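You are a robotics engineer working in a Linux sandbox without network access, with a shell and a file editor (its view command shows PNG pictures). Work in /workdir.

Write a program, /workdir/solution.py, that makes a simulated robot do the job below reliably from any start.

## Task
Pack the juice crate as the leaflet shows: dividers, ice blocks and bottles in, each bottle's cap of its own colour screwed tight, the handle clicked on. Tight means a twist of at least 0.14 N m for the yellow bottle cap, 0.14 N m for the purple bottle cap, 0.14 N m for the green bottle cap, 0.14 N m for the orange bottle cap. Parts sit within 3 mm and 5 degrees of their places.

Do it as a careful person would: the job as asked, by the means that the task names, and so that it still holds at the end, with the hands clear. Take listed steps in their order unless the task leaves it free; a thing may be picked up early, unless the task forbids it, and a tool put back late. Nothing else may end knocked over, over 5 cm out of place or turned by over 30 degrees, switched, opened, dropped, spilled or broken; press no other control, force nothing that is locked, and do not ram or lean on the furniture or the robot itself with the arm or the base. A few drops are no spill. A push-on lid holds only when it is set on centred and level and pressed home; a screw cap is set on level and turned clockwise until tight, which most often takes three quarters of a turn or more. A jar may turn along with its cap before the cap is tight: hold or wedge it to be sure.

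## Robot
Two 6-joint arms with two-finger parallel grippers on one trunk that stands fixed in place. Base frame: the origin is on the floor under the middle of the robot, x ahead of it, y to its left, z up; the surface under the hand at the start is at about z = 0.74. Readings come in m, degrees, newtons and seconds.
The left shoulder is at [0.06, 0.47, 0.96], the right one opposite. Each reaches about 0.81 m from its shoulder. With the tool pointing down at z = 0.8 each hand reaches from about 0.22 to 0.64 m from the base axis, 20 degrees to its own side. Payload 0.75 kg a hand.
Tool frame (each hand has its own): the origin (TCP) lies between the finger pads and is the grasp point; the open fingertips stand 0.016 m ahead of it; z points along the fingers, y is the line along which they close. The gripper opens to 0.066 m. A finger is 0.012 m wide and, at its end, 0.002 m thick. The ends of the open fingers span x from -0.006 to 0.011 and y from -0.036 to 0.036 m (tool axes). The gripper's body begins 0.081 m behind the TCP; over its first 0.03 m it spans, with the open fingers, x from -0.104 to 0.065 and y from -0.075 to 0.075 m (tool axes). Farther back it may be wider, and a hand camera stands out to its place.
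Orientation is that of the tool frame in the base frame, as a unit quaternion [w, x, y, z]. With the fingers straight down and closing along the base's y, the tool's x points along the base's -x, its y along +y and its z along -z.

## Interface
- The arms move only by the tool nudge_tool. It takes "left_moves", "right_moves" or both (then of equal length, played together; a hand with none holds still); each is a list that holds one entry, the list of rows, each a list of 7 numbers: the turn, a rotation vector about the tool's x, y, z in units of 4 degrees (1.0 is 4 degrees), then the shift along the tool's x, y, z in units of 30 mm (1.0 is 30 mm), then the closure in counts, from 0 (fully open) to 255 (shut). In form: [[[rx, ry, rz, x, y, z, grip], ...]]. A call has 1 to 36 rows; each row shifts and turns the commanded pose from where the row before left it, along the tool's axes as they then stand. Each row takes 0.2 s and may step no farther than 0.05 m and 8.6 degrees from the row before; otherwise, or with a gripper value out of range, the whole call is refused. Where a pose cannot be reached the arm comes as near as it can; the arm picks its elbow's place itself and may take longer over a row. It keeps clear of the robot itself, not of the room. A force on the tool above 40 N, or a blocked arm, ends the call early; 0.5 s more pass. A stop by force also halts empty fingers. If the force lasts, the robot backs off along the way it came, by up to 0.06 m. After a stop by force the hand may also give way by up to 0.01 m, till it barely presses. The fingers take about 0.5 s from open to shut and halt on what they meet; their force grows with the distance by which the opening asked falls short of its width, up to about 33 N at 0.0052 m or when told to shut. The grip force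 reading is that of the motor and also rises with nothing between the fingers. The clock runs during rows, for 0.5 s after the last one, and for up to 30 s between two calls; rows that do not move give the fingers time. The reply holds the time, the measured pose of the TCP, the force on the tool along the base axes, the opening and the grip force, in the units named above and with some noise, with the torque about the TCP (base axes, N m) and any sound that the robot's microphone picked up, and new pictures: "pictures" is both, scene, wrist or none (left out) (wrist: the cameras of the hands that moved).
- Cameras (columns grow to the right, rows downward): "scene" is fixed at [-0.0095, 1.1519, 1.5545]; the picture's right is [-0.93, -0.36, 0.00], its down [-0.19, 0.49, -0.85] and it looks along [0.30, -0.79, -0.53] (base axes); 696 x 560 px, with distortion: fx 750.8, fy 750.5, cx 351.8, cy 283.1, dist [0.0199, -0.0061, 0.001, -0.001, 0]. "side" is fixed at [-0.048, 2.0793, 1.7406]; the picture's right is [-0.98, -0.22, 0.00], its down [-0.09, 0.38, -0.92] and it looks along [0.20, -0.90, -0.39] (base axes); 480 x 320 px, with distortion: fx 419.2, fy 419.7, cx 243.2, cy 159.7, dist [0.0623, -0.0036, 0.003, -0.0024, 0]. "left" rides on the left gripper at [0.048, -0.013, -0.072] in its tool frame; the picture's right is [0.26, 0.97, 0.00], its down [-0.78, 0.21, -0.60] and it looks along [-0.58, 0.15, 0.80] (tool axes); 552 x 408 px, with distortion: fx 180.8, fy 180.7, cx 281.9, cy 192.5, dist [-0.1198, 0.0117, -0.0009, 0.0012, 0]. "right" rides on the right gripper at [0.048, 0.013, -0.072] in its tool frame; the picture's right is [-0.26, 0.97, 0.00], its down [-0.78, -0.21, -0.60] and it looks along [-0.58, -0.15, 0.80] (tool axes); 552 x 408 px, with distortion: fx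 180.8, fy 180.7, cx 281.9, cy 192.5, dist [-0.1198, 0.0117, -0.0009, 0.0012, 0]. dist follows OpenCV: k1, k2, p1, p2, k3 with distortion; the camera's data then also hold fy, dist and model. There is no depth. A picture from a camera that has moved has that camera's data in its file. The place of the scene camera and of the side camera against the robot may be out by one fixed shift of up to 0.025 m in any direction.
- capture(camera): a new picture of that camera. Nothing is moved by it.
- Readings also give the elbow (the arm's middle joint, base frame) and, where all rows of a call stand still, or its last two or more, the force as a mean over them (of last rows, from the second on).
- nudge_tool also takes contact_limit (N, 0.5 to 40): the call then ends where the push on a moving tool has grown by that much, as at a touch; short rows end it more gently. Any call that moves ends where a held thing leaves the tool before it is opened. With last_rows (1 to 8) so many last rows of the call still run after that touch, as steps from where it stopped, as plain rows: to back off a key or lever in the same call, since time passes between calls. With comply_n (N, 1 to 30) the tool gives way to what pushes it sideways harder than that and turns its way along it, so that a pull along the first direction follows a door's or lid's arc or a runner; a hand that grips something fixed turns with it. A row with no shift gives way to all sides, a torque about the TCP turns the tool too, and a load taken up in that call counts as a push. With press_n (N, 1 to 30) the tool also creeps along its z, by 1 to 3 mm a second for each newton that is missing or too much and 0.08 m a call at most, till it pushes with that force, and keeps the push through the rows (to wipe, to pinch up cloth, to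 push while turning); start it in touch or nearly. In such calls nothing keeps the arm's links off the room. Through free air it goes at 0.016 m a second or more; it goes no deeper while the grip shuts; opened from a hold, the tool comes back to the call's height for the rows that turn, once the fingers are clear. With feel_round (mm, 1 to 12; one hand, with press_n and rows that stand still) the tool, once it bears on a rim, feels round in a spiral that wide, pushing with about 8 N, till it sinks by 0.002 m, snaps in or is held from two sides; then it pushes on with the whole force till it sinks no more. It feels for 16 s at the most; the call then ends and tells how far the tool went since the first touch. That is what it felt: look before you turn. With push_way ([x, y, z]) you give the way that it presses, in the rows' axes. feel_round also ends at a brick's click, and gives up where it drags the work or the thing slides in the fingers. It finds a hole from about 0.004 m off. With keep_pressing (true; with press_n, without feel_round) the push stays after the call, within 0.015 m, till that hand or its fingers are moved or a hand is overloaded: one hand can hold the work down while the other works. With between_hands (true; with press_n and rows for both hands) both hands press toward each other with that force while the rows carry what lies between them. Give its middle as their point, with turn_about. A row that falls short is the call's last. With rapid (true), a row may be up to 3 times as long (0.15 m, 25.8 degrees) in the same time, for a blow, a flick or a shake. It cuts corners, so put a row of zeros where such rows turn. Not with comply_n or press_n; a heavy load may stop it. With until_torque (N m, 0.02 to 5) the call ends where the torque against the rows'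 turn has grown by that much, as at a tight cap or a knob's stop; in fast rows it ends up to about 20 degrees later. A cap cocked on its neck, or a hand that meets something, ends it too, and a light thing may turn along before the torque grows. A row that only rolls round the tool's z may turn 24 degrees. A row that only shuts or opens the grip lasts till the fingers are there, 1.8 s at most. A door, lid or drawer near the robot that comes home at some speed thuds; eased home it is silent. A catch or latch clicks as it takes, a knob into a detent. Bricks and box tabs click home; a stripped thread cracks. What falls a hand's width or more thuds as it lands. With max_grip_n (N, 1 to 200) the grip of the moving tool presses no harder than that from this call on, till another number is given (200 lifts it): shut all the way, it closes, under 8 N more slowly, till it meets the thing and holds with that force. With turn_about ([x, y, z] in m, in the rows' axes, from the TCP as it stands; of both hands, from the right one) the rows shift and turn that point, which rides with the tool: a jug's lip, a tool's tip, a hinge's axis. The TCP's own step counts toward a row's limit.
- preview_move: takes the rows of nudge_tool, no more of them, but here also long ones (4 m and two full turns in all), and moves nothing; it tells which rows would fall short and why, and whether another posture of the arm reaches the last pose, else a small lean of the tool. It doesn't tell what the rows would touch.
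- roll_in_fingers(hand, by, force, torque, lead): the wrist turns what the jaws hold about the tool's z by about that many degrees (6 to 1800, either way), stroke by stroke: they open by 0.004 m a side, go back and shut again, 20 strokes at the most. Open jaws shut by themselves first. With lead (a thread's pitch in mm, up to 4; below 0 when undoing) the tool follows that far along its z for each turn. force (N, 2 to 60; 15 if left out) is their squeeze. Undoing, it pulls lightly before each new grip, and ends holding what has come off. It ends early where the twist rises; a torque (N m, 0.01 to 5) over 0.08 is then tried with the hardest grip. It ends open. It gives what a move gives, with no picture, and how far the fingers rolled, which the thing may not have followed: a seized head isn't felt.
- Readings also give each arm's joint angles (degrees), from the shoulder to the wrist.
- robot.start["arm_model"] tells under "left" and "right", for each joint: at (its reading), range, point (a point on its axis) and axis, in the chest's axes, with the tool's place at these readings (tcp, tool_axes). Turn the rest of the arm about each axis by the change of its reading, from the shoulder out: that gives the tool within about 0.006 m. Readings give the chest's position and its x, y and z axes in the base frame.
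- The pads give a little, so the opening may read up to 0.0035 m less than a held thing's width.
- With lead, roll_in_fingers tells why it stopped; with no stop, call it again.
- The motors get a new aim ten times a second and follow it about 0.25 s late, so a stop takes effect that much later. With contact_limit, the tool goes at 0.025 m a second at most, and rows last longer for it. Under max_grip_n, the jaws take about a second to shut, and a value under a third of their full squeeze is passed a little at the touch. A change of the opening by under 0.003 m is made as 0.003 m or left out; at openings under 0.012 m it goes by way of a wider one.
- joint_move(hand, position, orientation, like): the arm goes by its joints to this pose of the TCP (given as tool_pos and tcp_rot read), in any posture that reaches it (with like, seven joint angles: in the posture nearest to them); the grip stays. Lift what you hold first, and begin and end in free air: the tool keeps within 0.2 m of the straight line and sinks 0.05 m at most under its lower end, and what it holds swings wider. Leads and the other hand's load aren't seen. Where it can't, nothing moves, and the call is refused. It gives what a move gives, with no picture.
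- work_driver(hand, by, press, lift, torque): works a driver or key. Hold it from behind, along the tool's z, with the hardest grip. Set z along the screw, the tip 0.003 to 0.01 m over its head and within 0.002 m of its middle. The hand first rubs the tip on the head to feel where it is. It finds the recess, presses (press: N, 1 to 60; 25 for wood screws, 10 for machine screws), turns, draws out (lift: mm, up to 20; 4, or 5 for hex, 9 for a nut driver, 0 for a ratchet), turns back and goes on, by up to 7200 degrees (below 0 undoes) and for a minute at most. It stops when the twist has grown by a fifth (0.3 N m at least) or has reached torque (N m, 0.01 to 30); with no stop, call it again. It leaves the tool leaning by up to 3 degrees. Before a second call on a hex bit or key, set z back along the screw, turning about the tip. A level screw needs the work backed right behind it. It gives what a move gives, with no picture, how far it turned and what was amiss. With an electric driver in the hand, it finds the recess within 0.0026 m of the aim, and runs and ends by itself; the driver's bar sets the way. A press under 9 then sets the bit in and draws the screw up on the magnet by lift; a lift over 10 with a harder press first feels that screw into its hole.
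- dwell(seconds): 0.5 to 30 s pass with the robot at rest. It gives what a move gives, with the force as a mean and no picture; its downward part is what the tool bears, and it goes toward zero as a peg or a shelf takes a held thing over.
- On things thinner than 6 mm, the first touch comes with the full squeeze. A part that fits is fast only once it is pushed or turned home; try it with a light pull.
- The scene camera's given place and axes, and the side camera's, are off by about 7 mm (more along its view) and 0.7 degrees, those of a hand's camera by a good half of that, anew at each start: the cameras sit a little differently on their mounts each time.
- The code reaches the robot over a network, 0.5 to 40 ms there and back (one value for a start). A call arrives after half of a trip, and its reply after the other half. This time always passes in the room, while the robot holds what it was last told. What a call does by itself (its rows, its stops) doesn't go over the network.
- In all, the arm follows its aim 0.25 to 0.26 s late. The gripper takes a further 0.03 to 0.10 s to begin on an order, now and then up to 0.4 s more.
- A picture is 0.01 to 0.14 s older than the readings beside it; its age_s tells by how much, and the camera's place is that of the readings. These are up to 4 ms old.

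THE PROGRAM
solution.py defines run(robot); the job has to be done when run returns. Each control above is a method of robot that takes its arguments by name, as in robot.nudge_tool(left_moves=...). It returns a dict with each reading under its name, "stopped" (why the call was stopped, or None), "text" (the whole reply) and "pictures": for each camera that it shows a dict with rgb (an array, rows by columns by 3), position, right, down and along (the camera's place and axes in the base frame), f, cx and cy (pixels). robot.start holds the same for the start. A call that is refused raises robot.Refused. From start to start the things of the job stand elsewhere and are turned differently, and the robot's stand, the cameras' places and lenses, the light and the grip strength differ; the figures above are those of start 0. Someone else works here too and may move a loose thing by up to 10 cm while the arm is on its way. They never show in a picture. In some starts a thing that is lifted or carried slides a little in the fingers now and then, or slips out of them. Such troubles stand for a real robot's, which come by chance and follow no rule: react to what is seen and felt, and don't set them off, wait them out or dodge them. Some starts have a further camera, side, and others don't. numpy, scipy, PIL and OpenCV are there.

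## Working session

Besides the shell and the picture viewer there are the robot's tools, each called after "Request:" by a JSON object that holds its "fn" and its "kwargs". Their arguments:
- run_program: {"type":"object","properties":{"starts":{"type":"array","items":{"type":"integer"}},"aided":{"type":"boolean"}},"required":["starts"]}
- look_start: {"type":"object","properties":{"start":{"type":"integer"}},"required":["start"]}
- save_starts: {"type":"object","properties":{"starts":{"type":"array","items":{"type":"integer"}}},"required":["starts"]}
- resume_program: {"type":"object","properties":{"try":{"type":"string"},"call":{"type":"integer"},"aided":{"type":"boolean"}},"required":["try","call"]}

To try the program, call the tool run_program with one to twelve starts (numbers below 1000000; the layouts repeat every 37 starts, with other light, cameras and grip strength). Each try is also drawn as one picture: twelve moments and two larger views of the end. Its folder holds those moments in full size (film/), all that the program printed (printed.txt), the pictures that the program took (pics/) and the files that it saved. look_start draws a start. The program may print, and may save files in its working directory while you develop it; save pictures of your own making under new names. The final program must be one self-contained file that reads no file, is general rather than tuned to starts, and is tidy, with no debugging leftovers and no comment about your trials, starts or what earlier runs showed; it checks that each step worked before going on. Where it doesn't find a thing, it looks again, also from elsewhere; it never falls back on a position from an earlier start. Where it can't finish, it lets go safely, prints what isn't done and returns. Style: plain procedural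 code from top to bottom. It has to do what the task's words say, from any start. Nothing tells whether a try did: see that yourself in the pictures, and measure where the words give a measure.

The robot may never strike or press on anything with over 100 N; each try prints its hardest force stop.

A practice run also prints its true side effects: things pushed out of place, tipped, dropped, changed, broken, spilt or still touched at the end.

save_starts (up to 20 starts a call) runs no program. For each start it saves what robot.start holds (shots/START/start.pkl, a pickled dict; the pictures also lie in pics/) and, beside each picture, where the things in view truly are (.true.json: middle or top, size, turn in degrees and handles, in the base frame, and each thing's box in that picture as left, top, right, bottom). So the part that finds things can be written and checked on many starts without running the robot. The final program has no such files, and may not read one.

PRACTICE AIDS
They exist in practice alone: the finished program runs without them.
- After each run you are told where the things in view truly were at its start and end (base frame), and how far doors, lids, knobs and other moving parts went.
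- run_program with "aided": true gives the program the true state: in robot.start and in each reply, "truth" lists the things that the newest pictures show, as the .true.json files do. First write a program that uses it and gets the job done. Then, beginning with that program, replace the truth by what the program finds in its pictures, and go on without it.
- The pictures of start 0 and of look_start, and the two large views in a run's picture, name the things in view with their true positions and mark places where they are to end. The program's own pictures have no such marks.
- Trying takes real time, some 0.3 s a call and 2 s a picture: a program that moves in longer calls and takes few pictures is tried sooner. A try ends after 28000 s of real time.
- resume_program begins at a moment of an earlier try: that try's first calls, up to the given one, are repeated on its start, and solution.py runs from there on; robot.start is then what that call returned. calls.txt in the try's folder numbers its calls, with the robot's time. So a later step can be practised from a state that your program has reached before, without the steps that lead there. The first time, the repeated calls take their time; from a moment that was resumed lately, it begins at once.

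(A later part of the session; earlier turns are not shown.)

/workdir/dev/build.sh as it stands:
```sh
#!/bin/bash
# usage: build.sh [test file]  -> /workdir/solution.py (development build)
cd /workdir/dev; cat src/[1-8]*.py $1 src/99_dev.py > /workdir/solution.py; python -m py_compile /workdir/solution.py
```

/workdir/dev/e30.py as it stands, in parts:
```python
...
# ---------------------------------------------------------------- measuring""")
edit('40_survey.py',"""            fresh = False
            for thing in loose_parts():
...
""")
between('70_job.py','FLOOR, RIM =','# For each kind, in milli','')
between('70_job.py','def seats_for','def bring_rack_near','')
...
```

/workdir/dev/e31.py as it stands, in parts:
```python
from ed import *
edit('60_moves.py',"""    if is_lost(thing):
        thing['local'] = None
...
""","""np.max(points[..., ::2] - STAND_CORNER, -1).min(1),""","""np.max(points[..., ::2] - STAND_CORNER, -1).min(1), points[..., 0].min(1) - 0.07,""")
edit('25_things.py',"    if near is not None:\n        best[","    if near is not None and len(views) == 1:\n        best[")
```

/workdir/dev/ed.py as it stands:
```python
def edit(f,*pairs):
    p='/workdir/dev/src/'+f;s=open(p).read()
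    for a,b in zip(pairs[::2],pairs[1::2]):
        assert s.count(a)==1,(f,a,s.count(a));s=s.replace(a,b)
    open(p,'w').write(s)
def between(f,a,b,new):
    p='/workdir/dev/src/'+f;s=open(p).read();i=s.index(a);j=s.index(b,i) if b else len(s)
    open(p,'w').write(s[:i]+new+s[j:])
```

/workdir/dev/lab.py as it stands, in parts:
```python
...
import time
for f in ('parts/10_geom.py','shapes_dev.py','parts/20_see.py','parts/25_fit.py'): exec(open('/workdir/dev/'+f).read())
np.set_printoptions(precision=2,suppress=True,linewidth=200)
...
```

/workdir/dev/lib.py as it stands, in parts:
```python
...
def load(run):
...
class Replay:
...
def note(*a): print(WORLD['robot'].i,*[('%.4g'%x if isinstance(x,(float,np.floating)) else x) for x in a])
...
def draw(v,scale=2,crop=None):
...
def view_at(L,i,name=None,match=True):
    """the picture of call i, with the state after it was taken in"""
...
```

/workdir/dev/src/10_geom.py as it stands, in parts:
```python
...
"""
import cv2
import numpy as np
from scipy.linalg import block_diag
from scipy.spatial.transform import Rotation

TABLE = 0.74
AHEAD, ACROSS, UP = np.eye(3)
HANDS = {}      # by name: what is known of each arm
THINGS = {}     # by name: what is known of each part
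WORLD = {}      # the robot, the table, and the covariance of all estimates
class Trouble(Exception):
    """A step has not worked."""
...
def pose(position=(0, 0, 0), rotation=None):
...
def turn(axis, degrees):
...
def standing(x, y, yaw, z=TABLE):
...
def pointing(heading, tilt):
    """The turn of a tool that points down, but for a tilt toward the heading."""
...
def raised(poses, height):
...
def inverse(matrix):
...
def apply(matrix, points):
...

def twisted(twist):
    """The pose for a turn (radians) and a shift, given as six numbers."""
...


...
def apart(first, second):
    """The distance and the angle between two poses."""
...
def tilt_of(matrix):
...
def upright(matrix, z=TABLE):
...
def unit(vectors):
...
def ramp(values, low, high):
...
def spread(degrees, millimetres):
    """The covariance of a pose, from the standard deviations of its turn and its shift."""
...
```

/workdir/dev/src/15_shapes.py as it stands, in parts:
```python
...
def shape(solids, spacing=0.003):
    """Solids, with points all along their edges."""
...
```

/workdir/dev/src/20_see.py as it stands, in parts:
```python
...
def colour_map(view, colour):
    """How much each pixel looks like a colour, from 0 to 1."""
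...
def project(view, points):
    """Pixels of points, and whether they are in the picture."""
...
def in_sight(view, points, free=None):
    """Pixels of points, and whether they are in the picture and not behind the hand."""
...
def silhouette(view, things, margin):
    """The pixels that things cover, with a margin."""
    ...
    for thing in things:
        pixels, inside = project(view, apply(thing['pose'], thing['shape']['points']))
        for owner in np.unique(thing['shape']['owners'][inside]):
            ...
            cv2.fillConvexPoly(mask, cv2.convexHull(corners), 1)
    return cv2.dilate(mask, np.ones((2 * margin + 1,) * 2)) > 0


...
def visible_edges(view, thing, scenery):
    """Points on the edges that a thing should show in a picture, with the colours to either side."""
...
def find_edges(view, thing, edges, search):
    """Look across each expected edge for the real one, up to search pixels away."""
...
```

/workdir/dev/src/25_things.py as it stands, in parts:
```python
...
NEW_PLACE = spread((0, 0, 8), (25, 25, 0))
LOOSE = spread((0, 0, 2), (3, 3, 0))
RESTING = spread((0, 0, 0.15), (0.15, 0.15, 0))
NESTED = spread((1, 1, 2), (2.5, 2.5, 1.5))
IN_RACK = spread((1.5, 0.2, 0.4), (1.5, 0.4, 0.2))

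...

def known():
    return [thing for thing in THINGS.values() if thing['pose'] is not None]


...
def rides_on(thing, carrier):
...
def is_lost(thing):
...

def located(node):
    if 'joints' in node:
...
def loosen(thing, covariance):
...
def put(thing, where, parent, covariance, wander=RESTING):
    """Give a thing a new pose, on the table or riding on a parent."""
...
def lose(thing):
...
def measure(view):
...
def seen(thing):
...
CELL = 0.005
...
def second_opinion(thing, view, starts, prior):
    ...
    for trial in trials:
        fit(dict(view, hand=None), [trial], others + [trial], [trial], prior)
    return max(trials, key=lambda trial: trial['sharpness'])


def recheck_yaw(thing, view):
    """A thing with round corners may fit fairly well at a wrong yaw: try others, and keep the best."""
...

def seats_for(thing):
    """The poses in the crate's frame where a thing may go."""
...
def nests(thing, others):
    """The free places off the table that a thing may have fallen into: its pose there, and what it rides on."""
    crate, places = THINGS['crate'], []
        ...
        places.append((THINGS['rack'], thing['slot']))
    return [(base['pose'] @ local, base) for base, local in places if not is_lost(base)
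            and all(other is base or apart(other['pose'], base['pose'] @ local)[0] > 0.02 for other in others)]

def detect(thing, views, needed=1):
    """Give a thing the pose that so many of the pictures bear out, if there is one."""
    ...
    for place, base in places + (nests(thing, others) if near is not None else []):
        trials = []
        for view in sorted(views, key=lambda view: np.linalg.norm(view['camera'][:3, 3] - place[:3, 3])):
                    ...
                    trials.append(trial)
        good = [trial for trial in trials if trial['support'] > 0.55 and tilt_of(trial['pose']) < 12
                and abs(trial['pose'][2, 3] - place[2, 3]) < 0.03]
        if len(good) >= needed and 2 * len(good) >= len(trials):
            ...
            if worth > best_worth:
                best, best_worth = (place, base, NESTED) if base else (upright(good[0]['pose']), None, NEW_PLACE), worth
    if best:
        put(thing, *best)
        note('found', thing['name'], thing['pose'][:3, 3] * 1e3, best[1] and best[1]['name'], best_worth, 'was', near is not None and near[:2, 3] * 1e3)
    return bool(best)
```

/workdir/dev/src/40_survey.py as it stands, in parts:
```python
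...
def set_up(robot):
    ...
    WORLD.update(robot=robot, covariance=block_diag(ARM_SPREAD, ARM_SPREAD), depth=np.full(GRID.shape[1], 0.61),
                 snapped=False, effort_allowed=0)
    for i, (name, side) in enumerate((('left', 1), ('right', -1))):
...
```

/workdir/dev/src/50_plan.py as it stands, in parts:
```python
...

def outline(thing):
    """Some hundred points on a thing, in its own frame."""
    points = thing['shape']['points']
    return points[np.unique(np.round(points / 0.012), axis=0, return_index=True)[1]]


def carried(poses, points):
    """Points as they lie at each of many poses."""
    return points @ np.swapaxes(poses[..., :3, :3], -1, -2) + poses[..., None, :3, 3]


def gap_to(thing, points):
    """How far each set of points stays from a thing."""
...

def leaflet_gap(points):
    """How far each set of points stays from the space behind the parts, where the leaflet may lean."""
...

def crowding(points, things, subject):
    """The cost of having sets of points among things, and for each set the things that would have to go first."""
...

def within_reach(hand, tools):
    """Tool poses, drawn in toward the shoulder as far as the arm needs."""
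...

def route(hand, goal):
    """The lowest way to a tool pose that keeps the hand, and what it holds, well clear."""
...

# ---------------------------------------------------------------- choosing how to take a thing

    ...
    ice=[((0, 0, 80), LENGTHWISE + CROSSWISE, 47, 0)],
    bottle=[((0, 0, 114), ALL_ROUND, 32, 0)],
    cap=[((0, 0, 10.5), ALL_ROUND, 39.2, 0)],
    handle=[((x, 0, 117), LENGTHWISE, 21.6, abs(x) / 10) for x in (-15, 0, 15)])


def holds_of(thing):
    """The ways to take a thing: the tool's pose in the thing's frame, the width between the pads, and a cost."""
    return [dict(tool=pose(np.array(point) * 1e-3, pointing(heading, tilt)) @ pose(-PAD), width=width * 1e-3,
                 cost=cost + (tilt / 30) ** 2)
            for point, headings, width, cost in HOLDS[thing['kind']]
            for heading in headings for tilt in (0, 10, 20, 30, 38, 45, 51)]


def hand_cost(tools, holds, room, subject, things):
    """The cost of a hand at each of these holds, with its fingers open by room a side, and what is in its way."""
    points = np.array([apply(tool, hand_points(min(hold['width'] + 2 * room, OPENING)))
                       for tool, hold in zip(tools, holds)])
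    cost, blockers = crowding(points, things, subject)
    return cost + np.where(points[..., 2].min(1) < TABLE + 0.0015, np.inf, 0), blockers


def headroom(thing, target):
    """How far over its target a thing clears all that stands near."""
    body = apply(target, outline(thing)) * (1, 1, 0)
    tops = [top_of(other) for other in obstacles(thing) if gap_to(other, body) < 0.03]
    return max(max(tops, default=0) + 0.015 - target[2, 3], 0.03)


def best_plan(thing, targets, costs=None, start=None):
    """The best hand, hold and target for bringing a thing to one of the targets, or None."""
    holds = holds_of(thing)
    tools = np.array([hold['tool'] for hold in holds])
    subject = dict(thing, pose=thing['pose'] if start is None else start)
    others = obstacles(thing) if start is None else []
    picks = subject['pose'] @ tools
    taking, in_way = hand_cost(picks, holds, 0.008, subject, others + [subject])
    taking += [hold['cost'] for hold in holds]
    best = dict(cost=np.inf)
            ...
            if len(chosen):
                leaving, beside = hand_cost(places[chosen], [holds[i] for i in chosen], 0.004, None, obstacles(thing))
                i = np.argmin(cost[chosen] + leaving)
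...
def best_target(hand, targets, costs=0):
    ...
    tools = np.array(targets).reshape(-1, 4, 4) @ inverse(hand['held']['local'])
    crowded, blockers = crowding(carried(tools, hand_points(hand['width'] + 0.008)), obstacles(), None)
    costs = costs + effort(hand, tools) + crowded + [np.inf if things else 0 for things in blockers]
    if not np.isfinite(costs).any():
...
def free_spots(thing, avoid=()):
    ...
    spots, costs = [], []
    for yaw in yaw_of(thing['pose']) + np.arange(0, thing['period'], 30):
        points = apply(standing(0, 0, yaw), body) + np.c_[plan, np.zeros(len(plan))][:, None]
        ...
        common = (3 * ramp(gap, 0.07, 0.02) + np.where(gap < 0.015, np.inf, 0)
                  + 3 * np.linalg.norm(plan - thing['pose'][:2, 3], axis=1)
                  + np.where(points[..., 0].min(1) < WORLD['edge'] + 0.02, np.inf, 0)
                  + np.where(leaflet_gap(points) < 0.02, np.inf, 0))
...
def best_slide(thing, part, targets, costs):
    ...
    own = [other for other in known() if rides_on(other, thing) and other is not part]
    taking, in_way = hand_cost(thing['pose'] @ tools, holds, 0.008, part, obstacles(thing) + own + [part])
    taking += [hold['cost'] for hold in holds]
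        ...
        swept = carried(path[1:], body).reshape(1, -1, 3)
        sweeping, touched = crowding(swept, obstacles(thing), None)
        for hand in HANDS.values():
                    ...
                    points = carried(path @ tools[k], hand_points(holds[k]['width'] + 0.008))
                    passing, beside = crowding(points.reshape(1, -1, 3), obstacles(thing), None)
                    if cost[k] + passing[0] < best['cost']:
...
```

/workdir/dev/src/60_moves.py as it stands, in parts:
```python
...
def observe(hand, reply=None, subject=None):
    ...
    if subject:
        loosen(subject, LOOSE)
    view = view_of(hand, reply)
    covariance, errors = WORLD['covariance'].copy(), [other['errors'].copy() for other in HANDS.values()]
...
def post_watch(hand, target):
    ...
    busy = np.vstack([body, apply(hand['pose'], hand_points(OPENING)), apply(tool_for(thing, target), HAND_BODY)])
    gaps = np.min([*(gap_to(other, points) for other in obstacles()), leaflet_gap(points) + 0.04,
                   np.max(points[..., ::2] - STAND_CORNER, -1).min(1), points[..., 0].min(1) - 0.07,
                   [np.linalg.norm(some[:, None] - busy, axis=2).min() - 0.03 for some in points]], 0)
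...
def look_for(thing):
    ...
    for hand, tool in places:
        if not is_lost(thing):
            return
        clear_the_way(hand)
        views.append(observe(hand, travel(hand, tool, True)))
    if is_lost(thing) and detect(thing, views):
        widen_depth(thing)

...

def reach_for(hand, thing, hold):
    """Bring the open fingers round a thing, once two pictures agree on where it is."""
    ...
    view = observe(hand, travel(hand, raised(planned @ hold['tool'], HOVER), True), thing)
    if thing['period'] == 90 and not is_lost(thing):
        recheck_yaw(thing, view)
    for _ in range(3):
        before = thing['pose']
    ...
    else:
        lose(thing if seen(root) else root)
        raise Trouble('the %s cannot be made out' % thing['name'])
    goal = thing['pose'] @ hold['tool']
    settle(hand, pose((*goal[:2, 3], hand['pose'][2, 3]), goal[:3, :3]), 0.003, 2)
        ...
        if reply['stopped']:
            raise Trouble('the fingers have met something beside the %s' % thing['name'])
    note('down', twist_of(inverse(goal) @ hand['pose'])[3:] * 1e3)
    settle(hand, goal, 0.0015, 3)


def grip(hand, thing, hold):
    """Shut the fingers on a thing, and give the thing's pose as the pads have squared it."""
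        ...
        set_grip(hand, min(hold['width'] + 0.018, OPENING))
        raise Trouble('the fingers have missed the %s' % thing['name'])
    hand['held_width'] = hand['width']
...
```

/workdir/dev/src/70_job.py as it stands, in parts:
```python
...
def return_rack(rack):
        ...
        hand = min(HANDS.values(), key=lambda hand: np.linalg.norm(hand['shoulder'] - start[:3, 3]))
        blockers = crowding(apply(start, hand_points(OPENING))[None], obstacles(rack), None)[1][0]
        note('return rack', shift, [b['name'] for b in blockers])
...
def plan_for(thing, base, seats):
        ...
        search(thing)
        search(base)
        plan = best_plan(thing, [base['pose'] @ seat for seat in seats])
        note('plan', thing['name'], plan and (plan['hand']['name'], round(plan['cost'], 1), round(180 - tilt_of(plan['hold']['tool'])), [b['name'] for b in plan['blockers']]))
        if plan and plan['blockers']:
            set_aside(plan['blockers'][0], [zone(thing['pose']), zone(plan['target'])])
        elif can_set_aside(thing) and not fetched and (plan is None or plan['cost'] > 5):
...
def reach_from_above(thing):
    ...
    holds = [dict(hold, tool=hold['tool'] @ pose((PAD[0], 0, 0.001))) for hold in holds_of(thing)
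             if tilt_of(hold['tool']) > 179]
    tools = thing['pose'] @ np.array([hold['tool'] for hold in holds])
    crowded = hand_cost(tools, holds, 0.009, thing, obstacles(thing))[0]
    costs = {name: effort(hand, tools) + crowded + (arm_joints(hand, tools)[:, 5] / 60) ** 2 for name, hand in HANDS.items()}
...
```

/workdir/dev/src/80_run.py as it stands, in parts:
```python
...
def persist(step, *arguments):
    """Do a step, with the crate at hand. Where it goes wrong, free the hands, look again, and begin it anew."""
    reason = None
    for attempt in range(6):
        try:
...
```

View /workdir/v/a.png

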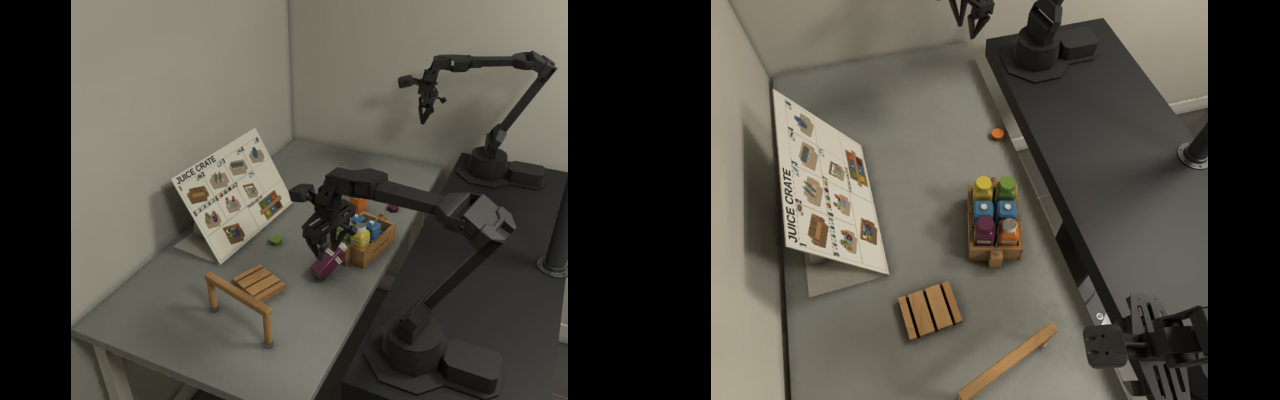

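```bash
cd /workdir/dev; python - <<'E'
from lib import *
import re,collections
L=load('017_start15');set_up(Replay(L));h=HANDS['right'];T=read_tool(h,L[381][2]);P=apply(T,hand_points(0.057));g=np.max(P[:,::2]-STAND_CORNER,-1);print(g.min(),P[g.argmin()],hand_points(0.057)[g.argmin()])
# every complaint of the robot about reach, in the last batches
for d in sorted(glob.glob('/workdir/runs/01[5-7]*')):
    L=pickle.load(open(d+'/log.pkl','rb'));out=[]
    for i,(n,kw,r,s) in enumerate(L):
        m=re.search(r'(\w+) hand out of reach.*?row \d+: (.*?); short by ([\d.]+) m and ([\d.]+)',r.get('text',''))
        if m and (float(m.group(3))>0.002 or float(m.group(4))>1):
            P=apply(read_tool(HANDS[m.group(1)],r),hand_points(0.057))
            out.append('%d %s %s %s g%.0f'%(i,m.group(2)[-16:],m.group(3),m.group(4),1e3*np.max(P[:,::2]-STAND_CORNER,-1).min()))
    if out: print(d[-11:],len(out),out[:4])
E
sed -n 89,185p src/20_see.py
```

```text
-0.011424858367210189 [ 0.18 -0.3   0.83] [ 0.02 -0.05 -0.04]
017_start15 41 ["378 the robot's body 0.01 1.0 g-10", "380 the robot's body 0.008 0.0 g-11", "381 the robot's body 0.007 0.0 g-11", "382 the robot's body 0.009 0.0 g-11"]
            offset = solid['centre'] - start
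            near = np.flatnonzero(offset @ offset - (units @ offset) ** 2 < solid['radius'] ** 2)
            if not len(near):
                continue
            rates = ways[near] @ solid['normals'].T
            crossings = (solid['offsets'] - solid['normals'] @ start) / np.where(rates == 0, 1e-12, rates)
            entries = np.where(rates < 0, crossings, -np.inf)
            entry, leaving = entries.max(1), np.where(rates < 0, np.inf, crossings).min(1)
            met = (entry < leaving) & (entry > 0) & (entry < reach[near])
            rays = near[met]
            reach[rays], colours[rays] = entry[met], solid['colour']
            normals[rays] = solid['normals'][entries[met].argmax(1)] @ rotation.T
    return reach, colours, normals


def visible_edges(view, thing, scenery):
    """Points on the edges that a thing should show in a picture, with the colours to either side."""
    model, rotation = thing['shape'], thing['pose'][:3, :3]
    eye = view['camera'][:3, 3]
    points = apply(thing['pose'], model['points'])
    sight = unit(points - eye) @ rotation
    first, second = -np.sum(model['first'] * sight, 1), -np.sum(model['second'] * sight, 1)
    crease = (np.minimum(first, second) > 0) & (np.sum(model['first'] * model['second'], 1) < 0.5)
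    chosen = np.flatnonzero((first * second < 0) | crease)
    chosen = chosen[in_sight(view, points[chosen])[1]]
    if len(chosen) < 3:
        return None
    points = points[chosen]
    across = unit(np.cross(sight[chosen], model['tangents'][chosen]))
    across *= np.sign(np.sum(across * (model['first'] + model['second'])[chosen], 1) + 1e-9)[:, None]
    across = across @ rotation.T
    distance = np.linalg.norm(points - eye, axis=1)
    aside = across * (distance * 1.2 / view['f'])[:, None]
    reach, colours, normals = cast(eye, np.concatenate([points, points - aside, points + aside]), scenery)
    reach, colours, normals = reach.reshape(3, -1), colours.reshape(3, -1), normals.reshape(3, -1, 3)
    gap = np.abs(np.minimum(reach[1], 9) - np.minimum(reach[2], 9)) * distance
    shows = (colours[1] != colours[2]) | (np.sum(normals[1] * normals[2], 1) < 0.6) | (gap > 0.03)
    keep = shows & ((1 - reach[0]) * distance < 0.0005) & (colours[1] != 'steel')
    keep &= np.isin(colours[1], [solid['colour'] for solid in model['solids']])
    if keep.sum() < 3:
        return None
    facing = np.sum(normals[1] * unit(eye - points), 1)
    return dict(index=chosen[keep], across=across[keep], inner=colours[1][keep], outer=colours[2][keep],
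                clearness=0.15 + 0.85 * ramp(facing[keep], 0.2, 0.4))


def likeness(view, colours, pixels):
    """How much each row of pixels looks like its colour, from 0 to 1."""
    result = np.zeros(pixels.shape[:2], np.float32)
    for colour in set(colours) - {'none', 'steel'}:
        rows = colours == colour
        result[rows] = sample(colour_map(view, colour), pixels[rows])
    return result


def find_edges(view, thing, edges, search):
    """Look across each expected edge for the real one, up to search pixels away."""
    model = thing['shape']
    points = apply(thing['pose'], model['points'][edges['index']])
    pixels, slopes = project(view, points)[0], pixel_slopes(view, points)
    along = np.einsum('nij,nj->ni', slopes, model['tangents'][edges['index']] @ thing['pose'][:3, :3].T)
    size = np.minimum(np.linalg.norm(along, axis=1) * model['lengths'][edges['index']] / 3, 1)
    along = unit(along)
    normal = np.c_[-along[:, 1], along[:, 0]]
    normal *= np.sign(np.einsum('ni,nij,nj->n', normal, slopes, edges['across']))[:, None]
    offsets = np.arange(-round(2 * search) - 5, round(2 * search) + 6) / 2
    line = pixels[:, None] + offsets[None, :, None] * normal[:, None]
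    profile = sum(sample(view['rgb'], line + along[:, None] * side) for side in (-1, 0, 1)) / 3
    change = np.linalg.norm(profile[:, 3:] + profile[:, 2:-1] - profile[:, 1:-2] - profile[:, :-3], axis=2)
    change = (change[:, 1:] + change[:, :-1]) / 4
    before, middle, after = change[:, 2:-4], change[:, 3:-3], change[:, 4:-2]
    inner, outer = likeness(view, edges['inner'], line), likeness(view, edges['outer'], line)
    within, beyond = slice(1, -9), slice(9, -1)
    plain = (edges['inner'] == edges['outer']) | (edges['inner'] == 'white') & (edges['outer'] == 'none')
    fall = np.maximum(inner[:, within] - inner[:, beyond], 0)
    rise = np.maximum(outer[:, beyond] - outer[:, within], 0) * inner[:, within]
    shading = 0.5 * inner[:, within] * inner[:, beyond] * (search <= 3)
    strength = middle / (middle + 0.12 * profile[:, 5:-5].mean(2) + 5)
    score = np.where(plain[:, None], shading, np.maximum(fall, rise)) * strength
    score *= (middle >= before) * (middle > after) * np.exp(-0.5 * (offsets[5:-5] / search) ** 2)
    score *= sample(view['free'].astype(np.uint8), line[:, 5:-5])
    rows, best = np.arange(len(points)), score.argmax(1)
    before, middle, after = before[rows, best], middle[rows, best], after[rows, best]
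    found = score[rows, best] > 0.1
    shift = offsets[5:-5][best] + 0.25 * (after - before) / np.maximum(2 * middle - before - after, 1e-6)
    weight = found * np.minimum(score[rows, best] * 2.5, 1) * size * np.where(plain, 0.4, 1)
    return dict(thing=thing, index=edges['index'], normal=normal, target=np.sum(normal * pixels, 1) + shift * found,
                counts=size * ~plain * edges['clearness'], weight=weight, search=search,
                filled=np.where(edges['inner'] == 'white', outer.max(1), inner[:, offsets < 0].max(1)))


def edge_errors(view, match):
    """Distances in pixels from the found edges, the points, and how the distances grow as the points move."""
    points = apply(match['thing']['pose'], match['thing']['shape']['points'][match['index']])
    errors = np.sum(match['normal'] * project(view, points)[0], 1) - match['target']
    return errors, points, np.einsum('ni,nij->nj', match['normal'], pixel_slopes(view, points))
```

```bash
cd /workdir/dev; cat > e32.py <<'E'
from ed import *
between('20_see.py','        pixels, inside = project(view, apply(thing[\'pose\'], thing[\'shape\'][\'points\']))','    return cv2.dilate(mask','''        points = apply(thing['pose'], thing['shape']['points'])
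        pixels, inside = project(view, points)
        ahead = unit(points - view['camera'][:3, 3]) @ view['camera'][:3, 2] > 0.33
        for owner in np.unique(thing['shape']['owners'][inside]):
            corners = pixels[ahead & (thing['shape']['owners'] == owner)].astype(np.int32)
            cv2.fillConvexPoly(mask, cv2.convexHull(corners), 1)
''')
# ---- keeping clear
between('50_plan.py','def outline(thing)','def leaflet_gap','''def block_gaps(thing, points):
    """For each of a thing's upright blocks, how far points lie beside it and over it."""
    frame, blocks = upright(thing['pose'], thing['pose'][2, 3]), np.array(thing['blocks']) * 1e-3
    if tilt_of(thing['pose']) > 20:
        body = apply(thing['pose'], outline(thing))
        middle, size, yaw = cv2.minAreaRect(body[:, :2].astype(np.float32))
        frame, blocks = standing(*middle, yaw, 0), [(0, 0, size[0] / 2, size[1] / 2, 0, body[:, 2].max())]
    local = apply(inverse(frame), points)
    for x, y, half_length, half_width, radius, top in blocks:
        along = np.abs(local[..., 0] - x) - half_length + radius
        across = np.abs(local[..., 1] - y) - half_width + radius
        aside = np.hypot(np.maximum(along, 0), np.maximum(across, 0)) + np.minimum(np.maximum(along, across), 0)
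        yield aside - radius, local[..., 2] - top


def gap_to(thing, points):
    """How far each set of points stays from a thing."""
    return np.min([np.maximum(aside, over).min(-1) for aside, over in block_gaps(thing, points)], 0)


def stand_gap(points):
    """How far each set of points stays from the robot's stand."""
    return np.max(points[..., ::2] - STAND_CORNER, -1).min(-1)


''')
edit('10_geom.py','''def twisted(twist):''','''def carried(poses, points):
    """Points as they lie at each of many poses."""
    return points @ np.swapaxes(poses[..., :3, :3], -1, -2) + poses[..., None, :3, 3]


def twisted(twist):''')
edit('25_things.py','''def known():''','''def outline(thing):
    """Some hundred points on a thing, in its own frame."""
    points = thing['shape']['points']
    return points[np.unique(np.round(points / 0.012), axis=0, return_index=True)[1]]


def known():''','''def located(node):''','''def has_fallen(thing):
    return thing['parent'] is None and tilt_of(thing['pose']) > 8


def located(node):''','IN_RACK = spread','TUMBLED = spread(6, 5)\nIN_RACK = spread')
between('50_plan.py','def crowding(','def within_reach','''def crowding(points, things):
    """The cost of having sets of points among things, and for each set the things that would have to go first."""
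    cost = (4 * ramp(leaflet_gap(points), 0, -0.02) + 2 * ramp(stand_gap(points), 0.02, 0)
            + np.where((leaflet_gap(points) < -0.035) | (stand_gap(points) < -0.002), np.inf, 0))
    blockers = [[] for _ in points]
    for thing in things:
        gap = gap_to(thing, points) - 0.004 * (thing['kind'] == 'crate')
        if can_set_aside(thing):
            cost += 1.5 * ramp(gap, 0.02, 0.005) + 4 * (gap < 0.005)
            for i in np.flatnonzero(gap < 0.005):
                blockers[i].append(thing)
        else:
            cost += ramp(gap, 0.008, 0.001) + np.where(gap < 0.001, np.inf, 0)
    return cost, blockers


''')
between('50_plan.py','def route(','# ---------------------------------------------------------------- choosing how','''def lifted_clear(tools, points, margin):
    """Tool poses, each raised till the hand's points pass over the table and the things by a margin."""
    swept = carried(tools, points)
    lifts = [(margin - over - 2 * np.maximum(aside - margin, 0)).max(1)
             for thing in obstacles() for aside, over in block_gaps(thing, swept)]
    lifts = np.max([*lifts, TABLE + 0.025 - swept[..., 2].min(1), np.zeros(len(tools))], 0)
    return [raised(tool, lifts[max(i - 1, 0):i + 2].max()) for i, tool in enumerate(tools)]


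def drop_risk(load):
    """How much harm a slip would do at each step of a way: from high up, on to a thing, or off the table."""
    height = load[..., 2].min(1) - TABLE
    beside = np.min([aside.min(1) for thing in obstacles() for aside, _ in block_gaps(thing, load)], 0)
    return (2 * height + 0.5 * ramp(beside, 0.03, 0)
            + (0.1 + 3 * height) * ramp(load[..., 0].mean(1) - WORLD['edge'], 0.12, 0.03))


def route(hand, goal):
    """A way to a tool pose that keeps well clear. What the hand holds goes low, and round things if it can."""
    start, held = hand['pose'], hand['held']
    load = apply(held['local'], outline(held)) if held else np.zeros((0, 3))
    points = np.vstack([hand_points(max(hand['width'], hand['opening'])), load])
    sideways = np.cross(goal[:3, 3] - start[:3, 3], UP)
    now = np.clip(arm_joints(hand, start), LOWEST, HIGHEST)
    best, best_cost = None, np.inf
    for spins, bow, margin in product((0, -1, 1), (0, -0.15, 0.15, -0.35, 0.35) if held else (0,), (0.028, 0.06)):
        course = np.array([start] + line(start, goal, 0.02, spins))
        course[:, :3, 3] += bow * np.outer(np.sin(np.linspace(0, np.pi, len(course))), sideways)
        if np.abs(np.diff(arm_joints(hand, within_reach(hand, course))[:, 5])).max() > 180 and best is not None:
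            continue
        if held:
            course[:, 2, 3] = min(start[2, 3], goal[2, 3])
        stops = [start, *lifted_clear(course, points, margin), goal]
        tools = [tool for before, after in zip(stops, stops[1:]) if max(apart(before, after)) > 1e-3
                 for tool in line(before, after, 0.025)]
        tools = within_reach(hand, tools or [goal])
        joints = np.vstack([now, arm_joints(hand, tools)])
        if np.any((joints < LOWEST - 6) | (joints > HIGHEST + 6)) or np.abs(np.diff(joints, axis=0)).max() > 50:
            continue
        swept = carried(tools, points)
        gaps = np.min([*(gap_to(thing, swept) for thing in obstacles()), stand_gap(swept) + 0.015], 0)
        cost = np.sum(0.05 + ramp(gaps, 0.028, 0) ** 2 + 30 * ramp(gaps, 0.006, -0.01)
                      + ramp(leaflet_gap(swept), 0.01, -0.03) + (drop_risk(carried(tools, load)) if held else 0))
        if cost < best_cost:
            best, best_cost = tools, cost
    if best is None:
        raise Trouble('the %s arm finds no way' % hand['name'])
    return list(best)


''')
edit('10_geom.py','import cv2\n','from itertools import product\n\nimport cv2\n')
edit('50_plan.py',"bottle=[((0, 0, 114), ALL_ROUND, 32, 0)],","bottle=[((0, 0, 114), ALL_ROUND, 32, 0), ((0, 0, 75), LENGTHWISE + CROSSWISE, 48, 3)],",
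"handle=[((x, 0, 117), LENGTHWISE, 21.6, abs(x) / 10) for x in (-15, 0, 15)])","""handle=[((x, 0, 117), LENGTHWISE, 21.6, abs(x) / 10) for x in (-15, 0, 15)]
    + [((x, 0, 65), CROSSWISE, 19.6, 8) for x in (-104, 104)])""")
between('50_plan.py','def holds_of(','def headroom','''def holds_of(thing):
    """The ways to take a thing: the tool's pose in the thing's frame, the width between the pads, and a cost.
    A fallen thing has to be turned upright in the fingers' grip, which takes the last of its kind's holds."""
    holds = [dict(tool=pose(np.array(point) * 1e-3, pointing(heading, tilt)) @ pose(-PAD), width=width * 1e-3,
                  cost=cost + (tilt / 30) ** 2)
             for point, headings, width, cost in HOLDS[thing['kind']]
             for heading in headings for tilt in (0, 10, 20, 30, 38, 45, 51)]
    points = open_hands([hold['tool'] for hold in holds], holds, 0.008)
    inside = [np.all(points @ solid['normals'].T < solid['offsets'] + 0.001, -1).any(1) for solid in thing['shape']['solids']]
    return [hold for hold, meets in zip(holds, np.any(inside, 0)) if not meets]


def open_hands(tools, holds, room):
    """The points of a hand at each of these holds, with its fingers open by room a side."""
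    hands = {width: hand_points(min(width + 2 * room, OPENING)) for width in {hold['width'] for hold in holds}}
    return np.array([apply(tool, hands[hold['width']]) for tool, hold in zip(tools, holds)])


def hand_cost(tools, holds, room, things):
    """The cost of a hand at each of these holds, and what is in its way. It shuns poses at which it has failed."""
    points = open_hands(tools, holds, room)
    cost, blockers = crowding(points, things)
    for failure in WORLD['failures']:
        cost += 3 * ramp(np.linalg.norm(carried(tools, HAND_BODY) - apply(failure, HAND_BODY), axis=2).max(1), 0.12, 0.04)
    return cost + np.where(points[..., 2].min(1) < TABLE + 0.0015, np.inf, 0), blockers


''')
edit('50_plan.py',"""    subject = dict(thing, pose=thing['pose'] if start is None else start)
    others = obstacles(thing) if start is None else []
    picks = subject['pose'] @ tools
    taking, in_way = hand_cost(picks, holds, 0.008, subject, others + [subject])
""","""    picks = (thing['pose'] if start is None else start) @ tools
    taking, in_way = hand_cost(picks, holds, 0.008, obstacles(thing) if start is None else [])
""","0.004, None, obstacles(thing))","0.004, obstacles(thing))","obstacles(), None)\n    costs = costs","obstacles())\n    costs = costs",
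"0.008, part, obstacles(thing) + own + [part])","0.008, obstacles(thing) + own)","crowding(swept, obstacles(thing), None)","crowding(swept, obstacles(thing))",
"crowding(points.reshape(1, -1, 3), obstacles(thing), None)","crowding(points.reshape(1, -1, 3), obstacles(thing))",
"np.arange(0, thing['period'], 30):","np.arange(0, 360 if tilt_of(thing['pose']) > 8 else thing['period'], 30):",
"""                  + 3 * np.linalg.norm(plan - thing['pose'][:2, 3], axis=1)
""","""                  + 3 * np.linalg.norm(plan - thing['pose'][:2, 3], axis=1) + 1.5 * ramp(plan[:, 0] - WORLD['edge'], 0.1, 0.03)
""","\n    A fallen thing has to be turned upright in the fingers' grip, which takes the last of its kind's holds.","")
edit('70_job.py',"obstacles(rack), None)","obstacles(rack))","0.009, thing, obstacles(thing))","0.009, obstacles(thing))",
"""        search(base)
        plan = best_plan""","""        search(base)
        if has_fallen(thing):
            set_aside(thing)
            continue
        plan = best_plan""","if tilt_of(hold['tool']) > 179]","if tilt_of(hold['tool']) > 179 and hold['cost'] == 0]")
edit('60_moves.py',"np.max(points[..., ::2] - STAND_CORNER, -1).min(1),","stand_gap(points),",
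"""    if is_lost(thing) and detect(thing, views):
""","""    if is_lost(thing) and (detect(thing, views) or thing['pose'] is not None and detect(thing, views, 2, True)):
""","""        lose(thing if seen(root) else root)
        raise Trouble('the %s cannot be made out' % thing['name'])
""","""        lose(thing if seen(root) else root)
        raise failure(before @ hold['tool'], 'the %s cannot be made out' % thing['name'])
""","raise Trouble('the fingers have met something beside","raise failure(goal, 'the fingers have met something beside",
"""    settle(hand, goal, 0.0015, 3)
""","""    settle(hand, goal, 0.0015, 3)
    if apart(hand['pose'], goal)[0] > 0.006:
        raise failure(goal, 'the fingers do not come round the %s' % thing['name'])
""","raise Trouble('the fingers have missed","raise failure(hand['pose'], 'the fingers have missed",
"def reach_for(hand","""def failure(tool, reason):
    \"\"\"Trouble at a tool pose, which later plans are to keep away from.\"\"\"
    WORLD['failures'].append(tool)
    return Trouble(reason)


def reach_for(hand""","""    if thing['period'] == 90 and not is_lost(thing):
        recheck_yaw(thing, view)
""","""    if not is_lost(thing):
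        recheck_turn(thing, view)
""","        loosen(subject, LOOSE)\n","        loosen(subject, TUMBLED / 9 if has_fallen(subject) else LOOSE)\n")
edit('40_survey.py',"snapped=False, effort_allowed=0)","snapped=False, effort_allowed=0, failures=[])")
edit('80_run.py',"    reason = None\n","    reason, WORLD['failures'] = None, []\n")
between('25_things.py','def recheck_yaw','def seats_for','''def upended(thing):
    """The change of pose that puts a thing's foot where its top was."""
    return pose((0, 0, thing['shape']['points'][:, 2].max()), turn(ACROSS, 180))


def recheck_turn(thing, view):
    """A thing with round corners may fit fairly well at a wrong yaw, and a fallen one the wrong way round."""
    yaws = (0, -18, 18, -36, 36) if thing['period'] == 90 else (0,)
    ends = [np.eye(4), upended(thing)] if tilt_of(thing['pose']) > 45 else [np.eye(4)]
    starts = [thing['pose'] @ end @ standing(0, 0, yaw, 0) for end in ends for yaw in yaws]
    if len(starts) > 1:
        prior = spread((0.3, 0.3, 8), (2, 2, 0.5)) + has_fallen(thing) * TUMBLED / 4
        best = second_opinion(thing, view, starts, prior)
        if apart(best['pose'], thing['pose'])[1] > 3:
            note('turn rechecked', thing['name'], apart(best['pose'], thing['pose'])[1])
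            put(thing, best['pose'], thing['parent'], TUMBLED / 9 if has_fallen(thing) else LOOSE)
            measure(view)


def colour_space(thing, views, others, points):
    """How well the pictures agree that the colour of a thing is at each of the points."""
    colour = thing['shape']['solids'][0]['colour']
    alike = [other for other in others if other['shape']['solids'][0]['colour'] == colour]
    total = np.zeros(len(points))
    for view in views:
        share = cv2.GaussianBlur(colour_map(view, colour), (0, 0), 1)
        votes = np.where(silhouette(view, others, 1), share, share - 2 * (1 - share)) * ~silhouette(view, alike, 1)
        pixels, shown = in_sight(view, points)
        columns, rows = np.round(pixels[shown]).astype(int).T
        total[shown] += votes[rows, columns]
    return total


def tumbled_places(thing, views, others):
    """The few poses of any kind, near where a thing was lost, at which it fills the space that shows its colour."""
    size = np.array([100, 100, 40])
    corner = np.r_[thing['pose'][:2, 3] - size[:2] * CELL / 2, TABLE - 2 * CELL]
    cells = corner + np.indices(size).reshape(3, -1).T * CELL
    space = np.where(cells[:, 2] < TABLE - 0.001, -len(views), colour_space(thing, views, others, cells))
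    body = outline(thing)[::3]
    middle, random = (body.max(0) + body.min(0)) / 2, np.random.default_rng(0)
    poses = np.tile(np.eye(4), (6000, 1, 1))
    poses[:, :3, :3] = Rotation.from_quat(random.normal(size=(len(poses), 4))).as_matrix()
    poses[:, :3, 3] = cells[random.choice(np.argsort(space)[-600:], len(poses))]
    for scale in 0.7 ** np.arange(8):
        steps = (carried(poses, 0.95 * (body - middle)) - corner) / CELL
        scores = map_coordinates(space.reshape(size), steps.T, order=1, cval=-len(views)).mean(0)
        best = poses[np.argsort(-scores)[:100]]
        poses = np.tile(best, (30, 1, 1))
        poses[100:, :3, :3] @= Rotation.from_rotvec(random.normal(0, 0.25 * scale, (2900, 3))).as_matrix()
        poses[100:, :3, 3] += random.normal(0, 0.01 * scale, (2900, 3))
    place = best[0] @ pose(-middle)
    return [place @ end @ standing(0, 0, yaw, 0) for end in (np.eye(4), upended(thing))
            for yaw in ((0, 30, 60) if thing['period'] == 90 else (0,))]


''')
between('25_things.py','def detect(thing','        trials = []','''def detect(thing, views, needed=1, tumbled=False):
    """Give a thing the pose that so many of the pictures bear out, if there is one."""
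    model, near = assembly(thing), thing['pose']
    others = [other for other in known() if not rides_on(other, thing) and not is_lost(other)]
    if tumbled:
        places = [(place, None, TUMBLED) for place in tumbled_places(thing, views, others)]
    else:
        places = [(place, None, STANDING) for place in likely_places(model, thing['period'], views, others, near)]
        places += nests(thing, others) if near is not None else []
    best, best_worth = None, 0
    for place, base, prior in places:
''')
edit('25_things.py',"""[trial],
                    NESTED if base else spread((2, 2, 6), (8, 8, 6)))""","[trial], prior)",
"""trial['support'] > 0.55 and tilt_of(trial['pose']) < 12
""","""trial['support'] > 0.55 and tilt_of(inverse(place) @ trial['pose']) < 12
""","""                best, best_worth = (place, base, NESTED) if base else (upright(good[0]['pose']), None, NEW_PLACE), worth
""","""                where = place if base else good[0]['pose'] if tumbled else upright(good[0]['pose'])
                best, best_worth = (where, base, prior if base or tumbled else NEW_PLACE), worth
""","return [(base['pose'] @ local, base) for","return [(base['pose'] @ local, base, NESTED) for","its pose there, and what it rides on.","its pose there, what it rides on, and a doubt.",
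"NESTED = spread","STANDING = spread((2, 2, 6), (8, 8, 6))\nNESTED = spread","best_worth, 'was'","best_worth, tilt_of(thing['pose']), 'was'")
edit('10_geom.py','from scipy.spatial','from scipy.ndimage import map_coordinates\nfrom scipy.spatial')
E
python e32.py; ./build.sh; python -c "import numpy,scipy;print(numpy.__version__,scipy.__version__)"; cat mock.py; timeout 550 python t9.py 5 15 16 11 2>&1 | cut -c1-400 | tail -5
```

```text
2.3.5 1.16.1
from lib import *
import lib
G=vars(lib);N=dict(rows=0,gap=[],log=[])
def follow_(hand,tools,picture=False,pause=0,**o):
    tools=np.array(tools);J=arm_joints(hand,tools)
    if np.any((J<LOWEST-8)|(J>HIGHEST+8)): N['log'].append('LIMIT %s'%J[np.any((J<LOWEST-8)|(J>HIGHEST+8),1)][0])
    hand['joints']=J[-1];N['rows']+=len(tools);refresh();return dict(stopped=None)
def set_grip_(hand,opening,picture=False):
    hand['opening']=opening;hand['width']=opening or N['w']
def observe_(hand,reply=None,subject=None):
    for t in known(): t.update(support=1,expected=50,filled=1)
_grip=grip
def grip_(hand,thing,hold): N['w']=hold['width'];return _grip(hand,thing,hold)
_route=route
def route_(hand,goal):
    T=_route(hand,goal);p=hand_points(hand['opening'] or hand['width'])
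    if hand['held']: p=np.vstack([p,apply(hand['held']['local'],outline(hand['held']))])
    g,n=min((gap_to(t,carried(np.array(T),p)).min(),t['name']) for t in obstacles())
    if g<0.007: N['log'].append('GAP %.0f %s %s'%(g*1e3,n,hand['held'] and hand['held']['name']))
    return T
def note_(*a):
    if a[0] in N.get('show',()): N['log'].append(' '.join('%.3g'%x if isinstance(x,(float,np.floating)) else str(x) for x in a))
G.update(follow=follow_,set_grip=set_grip_,observe=observe_,grip=grip_,route=route_,note=note_,recheck_yaw=lambda *a:0)

def lower_(hand,base,seat,*a): hand['held']['kind'] in ('handle','bottle') and post_watch(hand,raised(base['pose']@seat,FITS[hand['held']['kind']][0]*1e-3+.006));move(hand,line(hand['pose'],tool_for(hand['held'],base['pose']@seat)));WORLD['snapped']=True
def roll_(hand,**o):
    for t in known():
        if t['kind']=='cap' and t['parent']: t['local']=pose((0,0,CAP_HOME))
    return {'fingers rolled':30,'strokes':5,'stopped':'torque'}
G.update(lower_in=lower_,roll=roll_,survey=lambda:0)
G.update(checkpoint=lambda n:0,nudge=lambda *a,**k:0)
_ft=from_truth
def from_truth(k):
    _ft(k)
    for h in HANDS.values(): h['mount']=pose((0.048,-0.013*h['side'],-0.072))
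    best = second_opinion(thing, view, starts, prior)
  File "/workdir/dev/src/25_things.py", line 333, in second_opinion
    fit(dict(view, hand=None), [trial], others + [trial], [trial], prior)
        ~~~~^^^^^^^^^^^^^^^^^
TypeError: 'NoneType' object is not iterable
```

```bash
cd /workdir/dev; sed -i 's/recheck_yaw=lambda/recheck_turn=lambda/' mock.py; cat > e33.py <<'E'
from ed import *
edit('50_plan.py',".max() > 180 and best is not None:",".max() > 180:")
edit('25_things.py',"""        poses[100:, :3, :3] @= Rotation.from_rotvec(random.normal(0, 0.25 * scale, (2900, 3))).as_matrix()
""","""        turns = Rotation.from_rotvec(random.normal(0, 0.25 * scale, (2900, 3))).as_matrix()
        poses[100:, :3, :3] = turns @ poses[100:, :3, :3]
""")
E
python e33.py; ./build.sh; (timeout 280 python t9.py 5 15 2>&1 | sed 's/| watch[^|]*//g' | cut -c1-400 | tail -5) & (timeout 280 python t9.py 16 11 2>&1 | sed 's/| watch[^|]*//g' | cut -c1-400 | tail -5); wait
cat > t23.py <<'E'
from lib import *
import lib
# offline: find a fallen thing in the pictures of a run. usage: run thing first last
L=load(sys.argv[1]);name=sys.argv[2];a,b=map(int,sys.argv[3:5])
V=[view_at(L,i,match=False) for i in range(a,b+1) if L[i][2].get('pictures')]
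t=THINGS[name];t['lost']=True
for n,x in THINGS.items():
    p=L[b][3]['things'][n]['parent']
    if p in THINGS: x['parent']=THINGS[p];x['local']=inverse(THINGS[p]['pose'])@x['pose']
t0=time.time();print(len(V),'views');P=tumbled_places(t,V,[o for o in known() if o is not t]);print(time.time()-t0,apply(P[0],(0,0,.06)),P[0][:3,2],tilt_of(P[0]))
print(detect(t,V,2,True),time.time()-t0,apply(t['pose'],(0,0,.06)),t['pose'][:3,:3].T)
V.sort(key=lambda v:np.linalg.norm(v['camera'][:3,3]-t['pose'][:3,3]));ims=[]
for v in V[:3]:
    e=visible_edges(v,t,known());v['matches']=[find_edges(v,t,e,3)] if e else [];c=project(v,apply(t['pose'],[(0,0,.06)]))[0][0]
    ims.append(draw(v,3,np.clip([c[0]-55,c[1]-55,c[0]+55,c[1]+55],0,999).astype(int).tolist()))
sheet(ims,3)
E
python t23.py 017_start11 "purple bottle" 174 200
```

```text
16 11s aside first ice block | aside second ice block | aside green cap | slid | effort 1.5 | purple bottle right 5.5 51 | aside purple bottle 
11 9s aside purple cap | slid | effort 1.5 | green bottle right 4.7 45 | purple bottle left 4.9 51 
5 12s aside first ice block | aside yellow cap | aside orange cap | slid | effort 0.2 
15 10s aside green cap | slid | effort 0.1 
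23 views
0.6339981555938721 [0.4  0.17 0.77] [ 0.43  0.87 -0.23] 103.15590624714146
0 found purple bottle [382.26 125.07 788.33] None 0.9546 97.85 was [395.33 259.32]
True 1.6359286308288574 [0.4  0.18 0.78] [[-0.21 -0.06 -0.97]
 [-0.91  0.37  0.18]
 [ 0.35  0.93 -0.14]]
```

View /workdir/v/a.png

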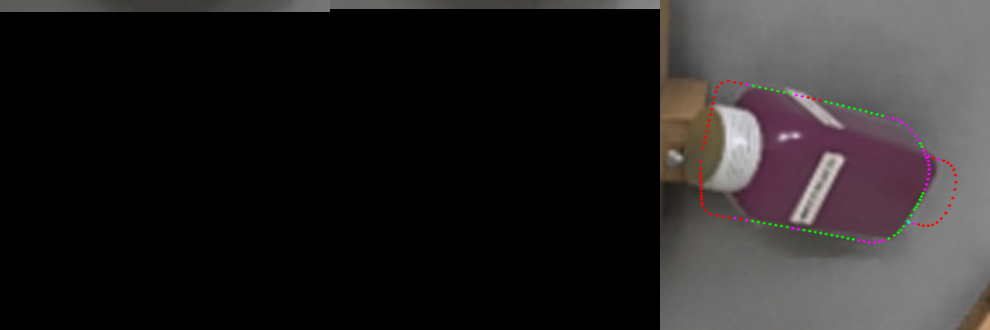

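```bash
cd /workdir/dev; cat > e34.py <<'E'
from ed import *
edit('25_things.py',"""    \"\"\"The change of pose that puts a thing's foot where its top was.\"\"\"
    return pose((0, 0, thing['shape']['points'][:, 2].max()), turn(ACROSS, 180))
""","""    \"\"\"The change of pose that puts a thing's foot where the top of its coloured body was.\"\"\"
    return pose((0, 0, coloured_body(thing)[:, 2].max()), turn(ACROSS, 180))
""","def upended(thing):","""def coloured_body(thing):
    \"\"\"Points on the solids that have a thing's main colour.\"\"\"
    solids = thing['shape']['solids']
    return outline(dict(shape=shape([solid for solid in solids if solid['colour'] == solids[0]['colour']])))


def upended(thing):""","    body = outline(thing)[::3]\n","    body = coloured_body(thing)[::2]\n")
E
python e34.py; sed -i 's/^V.sort/V=[v for v in V if in_sight(v,apply(t["pose"],outline(t)))[1].mean()>.9];V.sort/' t23.py; python t23.py 017_start11 "purple bottle" 174 200
```

```text
23 views
0.6595790386199951 [0.4  0.18 0.78] [ 0.41  0.72 -0.56] 124.13227206113747
0 found purple bottle [424.16 218.41 750.83] None 1.079 59.59 was [395.33 259.32]
True 1.7749691009521484 [0.4  0.17 0.78] [[ 0.33  0.39  0.86]
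 [-0.85  0.52  0.09]
 [-0.41 -0.76  0.51]]
```

View /workdir/v/a.png

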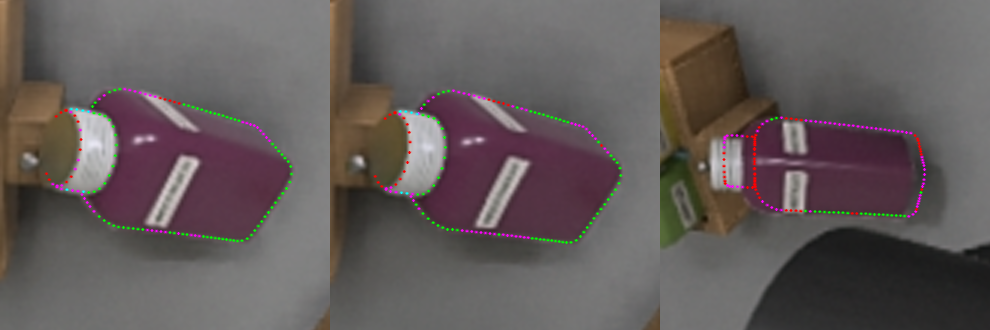

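```bash
cd /workdir/dev; cat > test_fall.py <<'E'

def topple(thing):
    plan = best_plan(thing, *free_spots(thing))
    for _ in range(3):
        if not plan['blockers']: break
        set_aside(plan['blockers'][0], [zone(thing['pose']), zone(plan['target'])]); plan = best_plan(thing, *free_spots(thing))
    hand = plan['hand']; take(hand, thing, plan['hold'])
    spots, costs = free_spots(thing); rng = np.random.default_rng(int(WORLD['robot'].start['t'] + thing['pose'][0, 3] * 1e5))
    best = None
    for spot, c in zip(spots, costs):
        for k in range(12):
            a = rng.uniform(0, 6.28); axis = AHEAD * rng.choice([-1, 1]) if thing['kind'] in ('handle', 'short', 'long') else (np.cos(a), np.sin(a), 0)
            target = raised(spot @ standing(0, 0, rng.uniform(0, 360), 0) @ pose(rotation=turn(axis, 22 if thing['kind'] == 'handle' else 38)), 0.022)
            tool = tool_for(thing, target); P = apply(tool, hand_points(OPENING))[None]
            lying = apply(target, [(0, 0, .06), (0, 0, .14), (0, 0, .2)]); lying[:, 2] = TABLE + .02
            cost = c + effort(hand, tool) + crowding(P, obstacles())[0][0] + crowding(lying[None], obstacles())[0][0] + (99 if lying[:, 0].min() < WORLD['edge'] + .05 else 0) + 2 * rng.random()
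            if best is None or cost < best[0]: best = cost, tool
    travel(hand, best[1]); hand.update(held=None, load=0); set_grip(hand, OPENING); lose(thing)
    move(hand, line(hand['pose'], hand['pose'] @ pose((0, 0, -0.06)), 0.012)); rise(hand, 0.04); note('TOPPLED', thing['name'])

def stand_up(thing):
    search(thing); note('FALLEN', thing['name'], tilt_of(thing['pose']))
    if has_fallen(thing): set_aside(thing)
    note('STOOD', thing['name'], thing['support'], tilt_of(thing['pose']))

def run(robot):
    set_up(robot); survey()
    for name in ('first ice block', 'yellow bottle', 'handle'):
        WORLD['failures'] = []
        try: topple(THINGS[name])
        except Trouble as t: note('TROUBLE in topple', t); free_hands()
        checkpoint(str(len(WORLD['robot'].log) - 1))
        for attempt in range(4):
            try: free_hands(); stand_up(THINGS[name]); break
            except Trouble as t: note('TROUBLE', t)
    withdraw()
E
./build.sh test_fall.py
```

```text
(no output)
```

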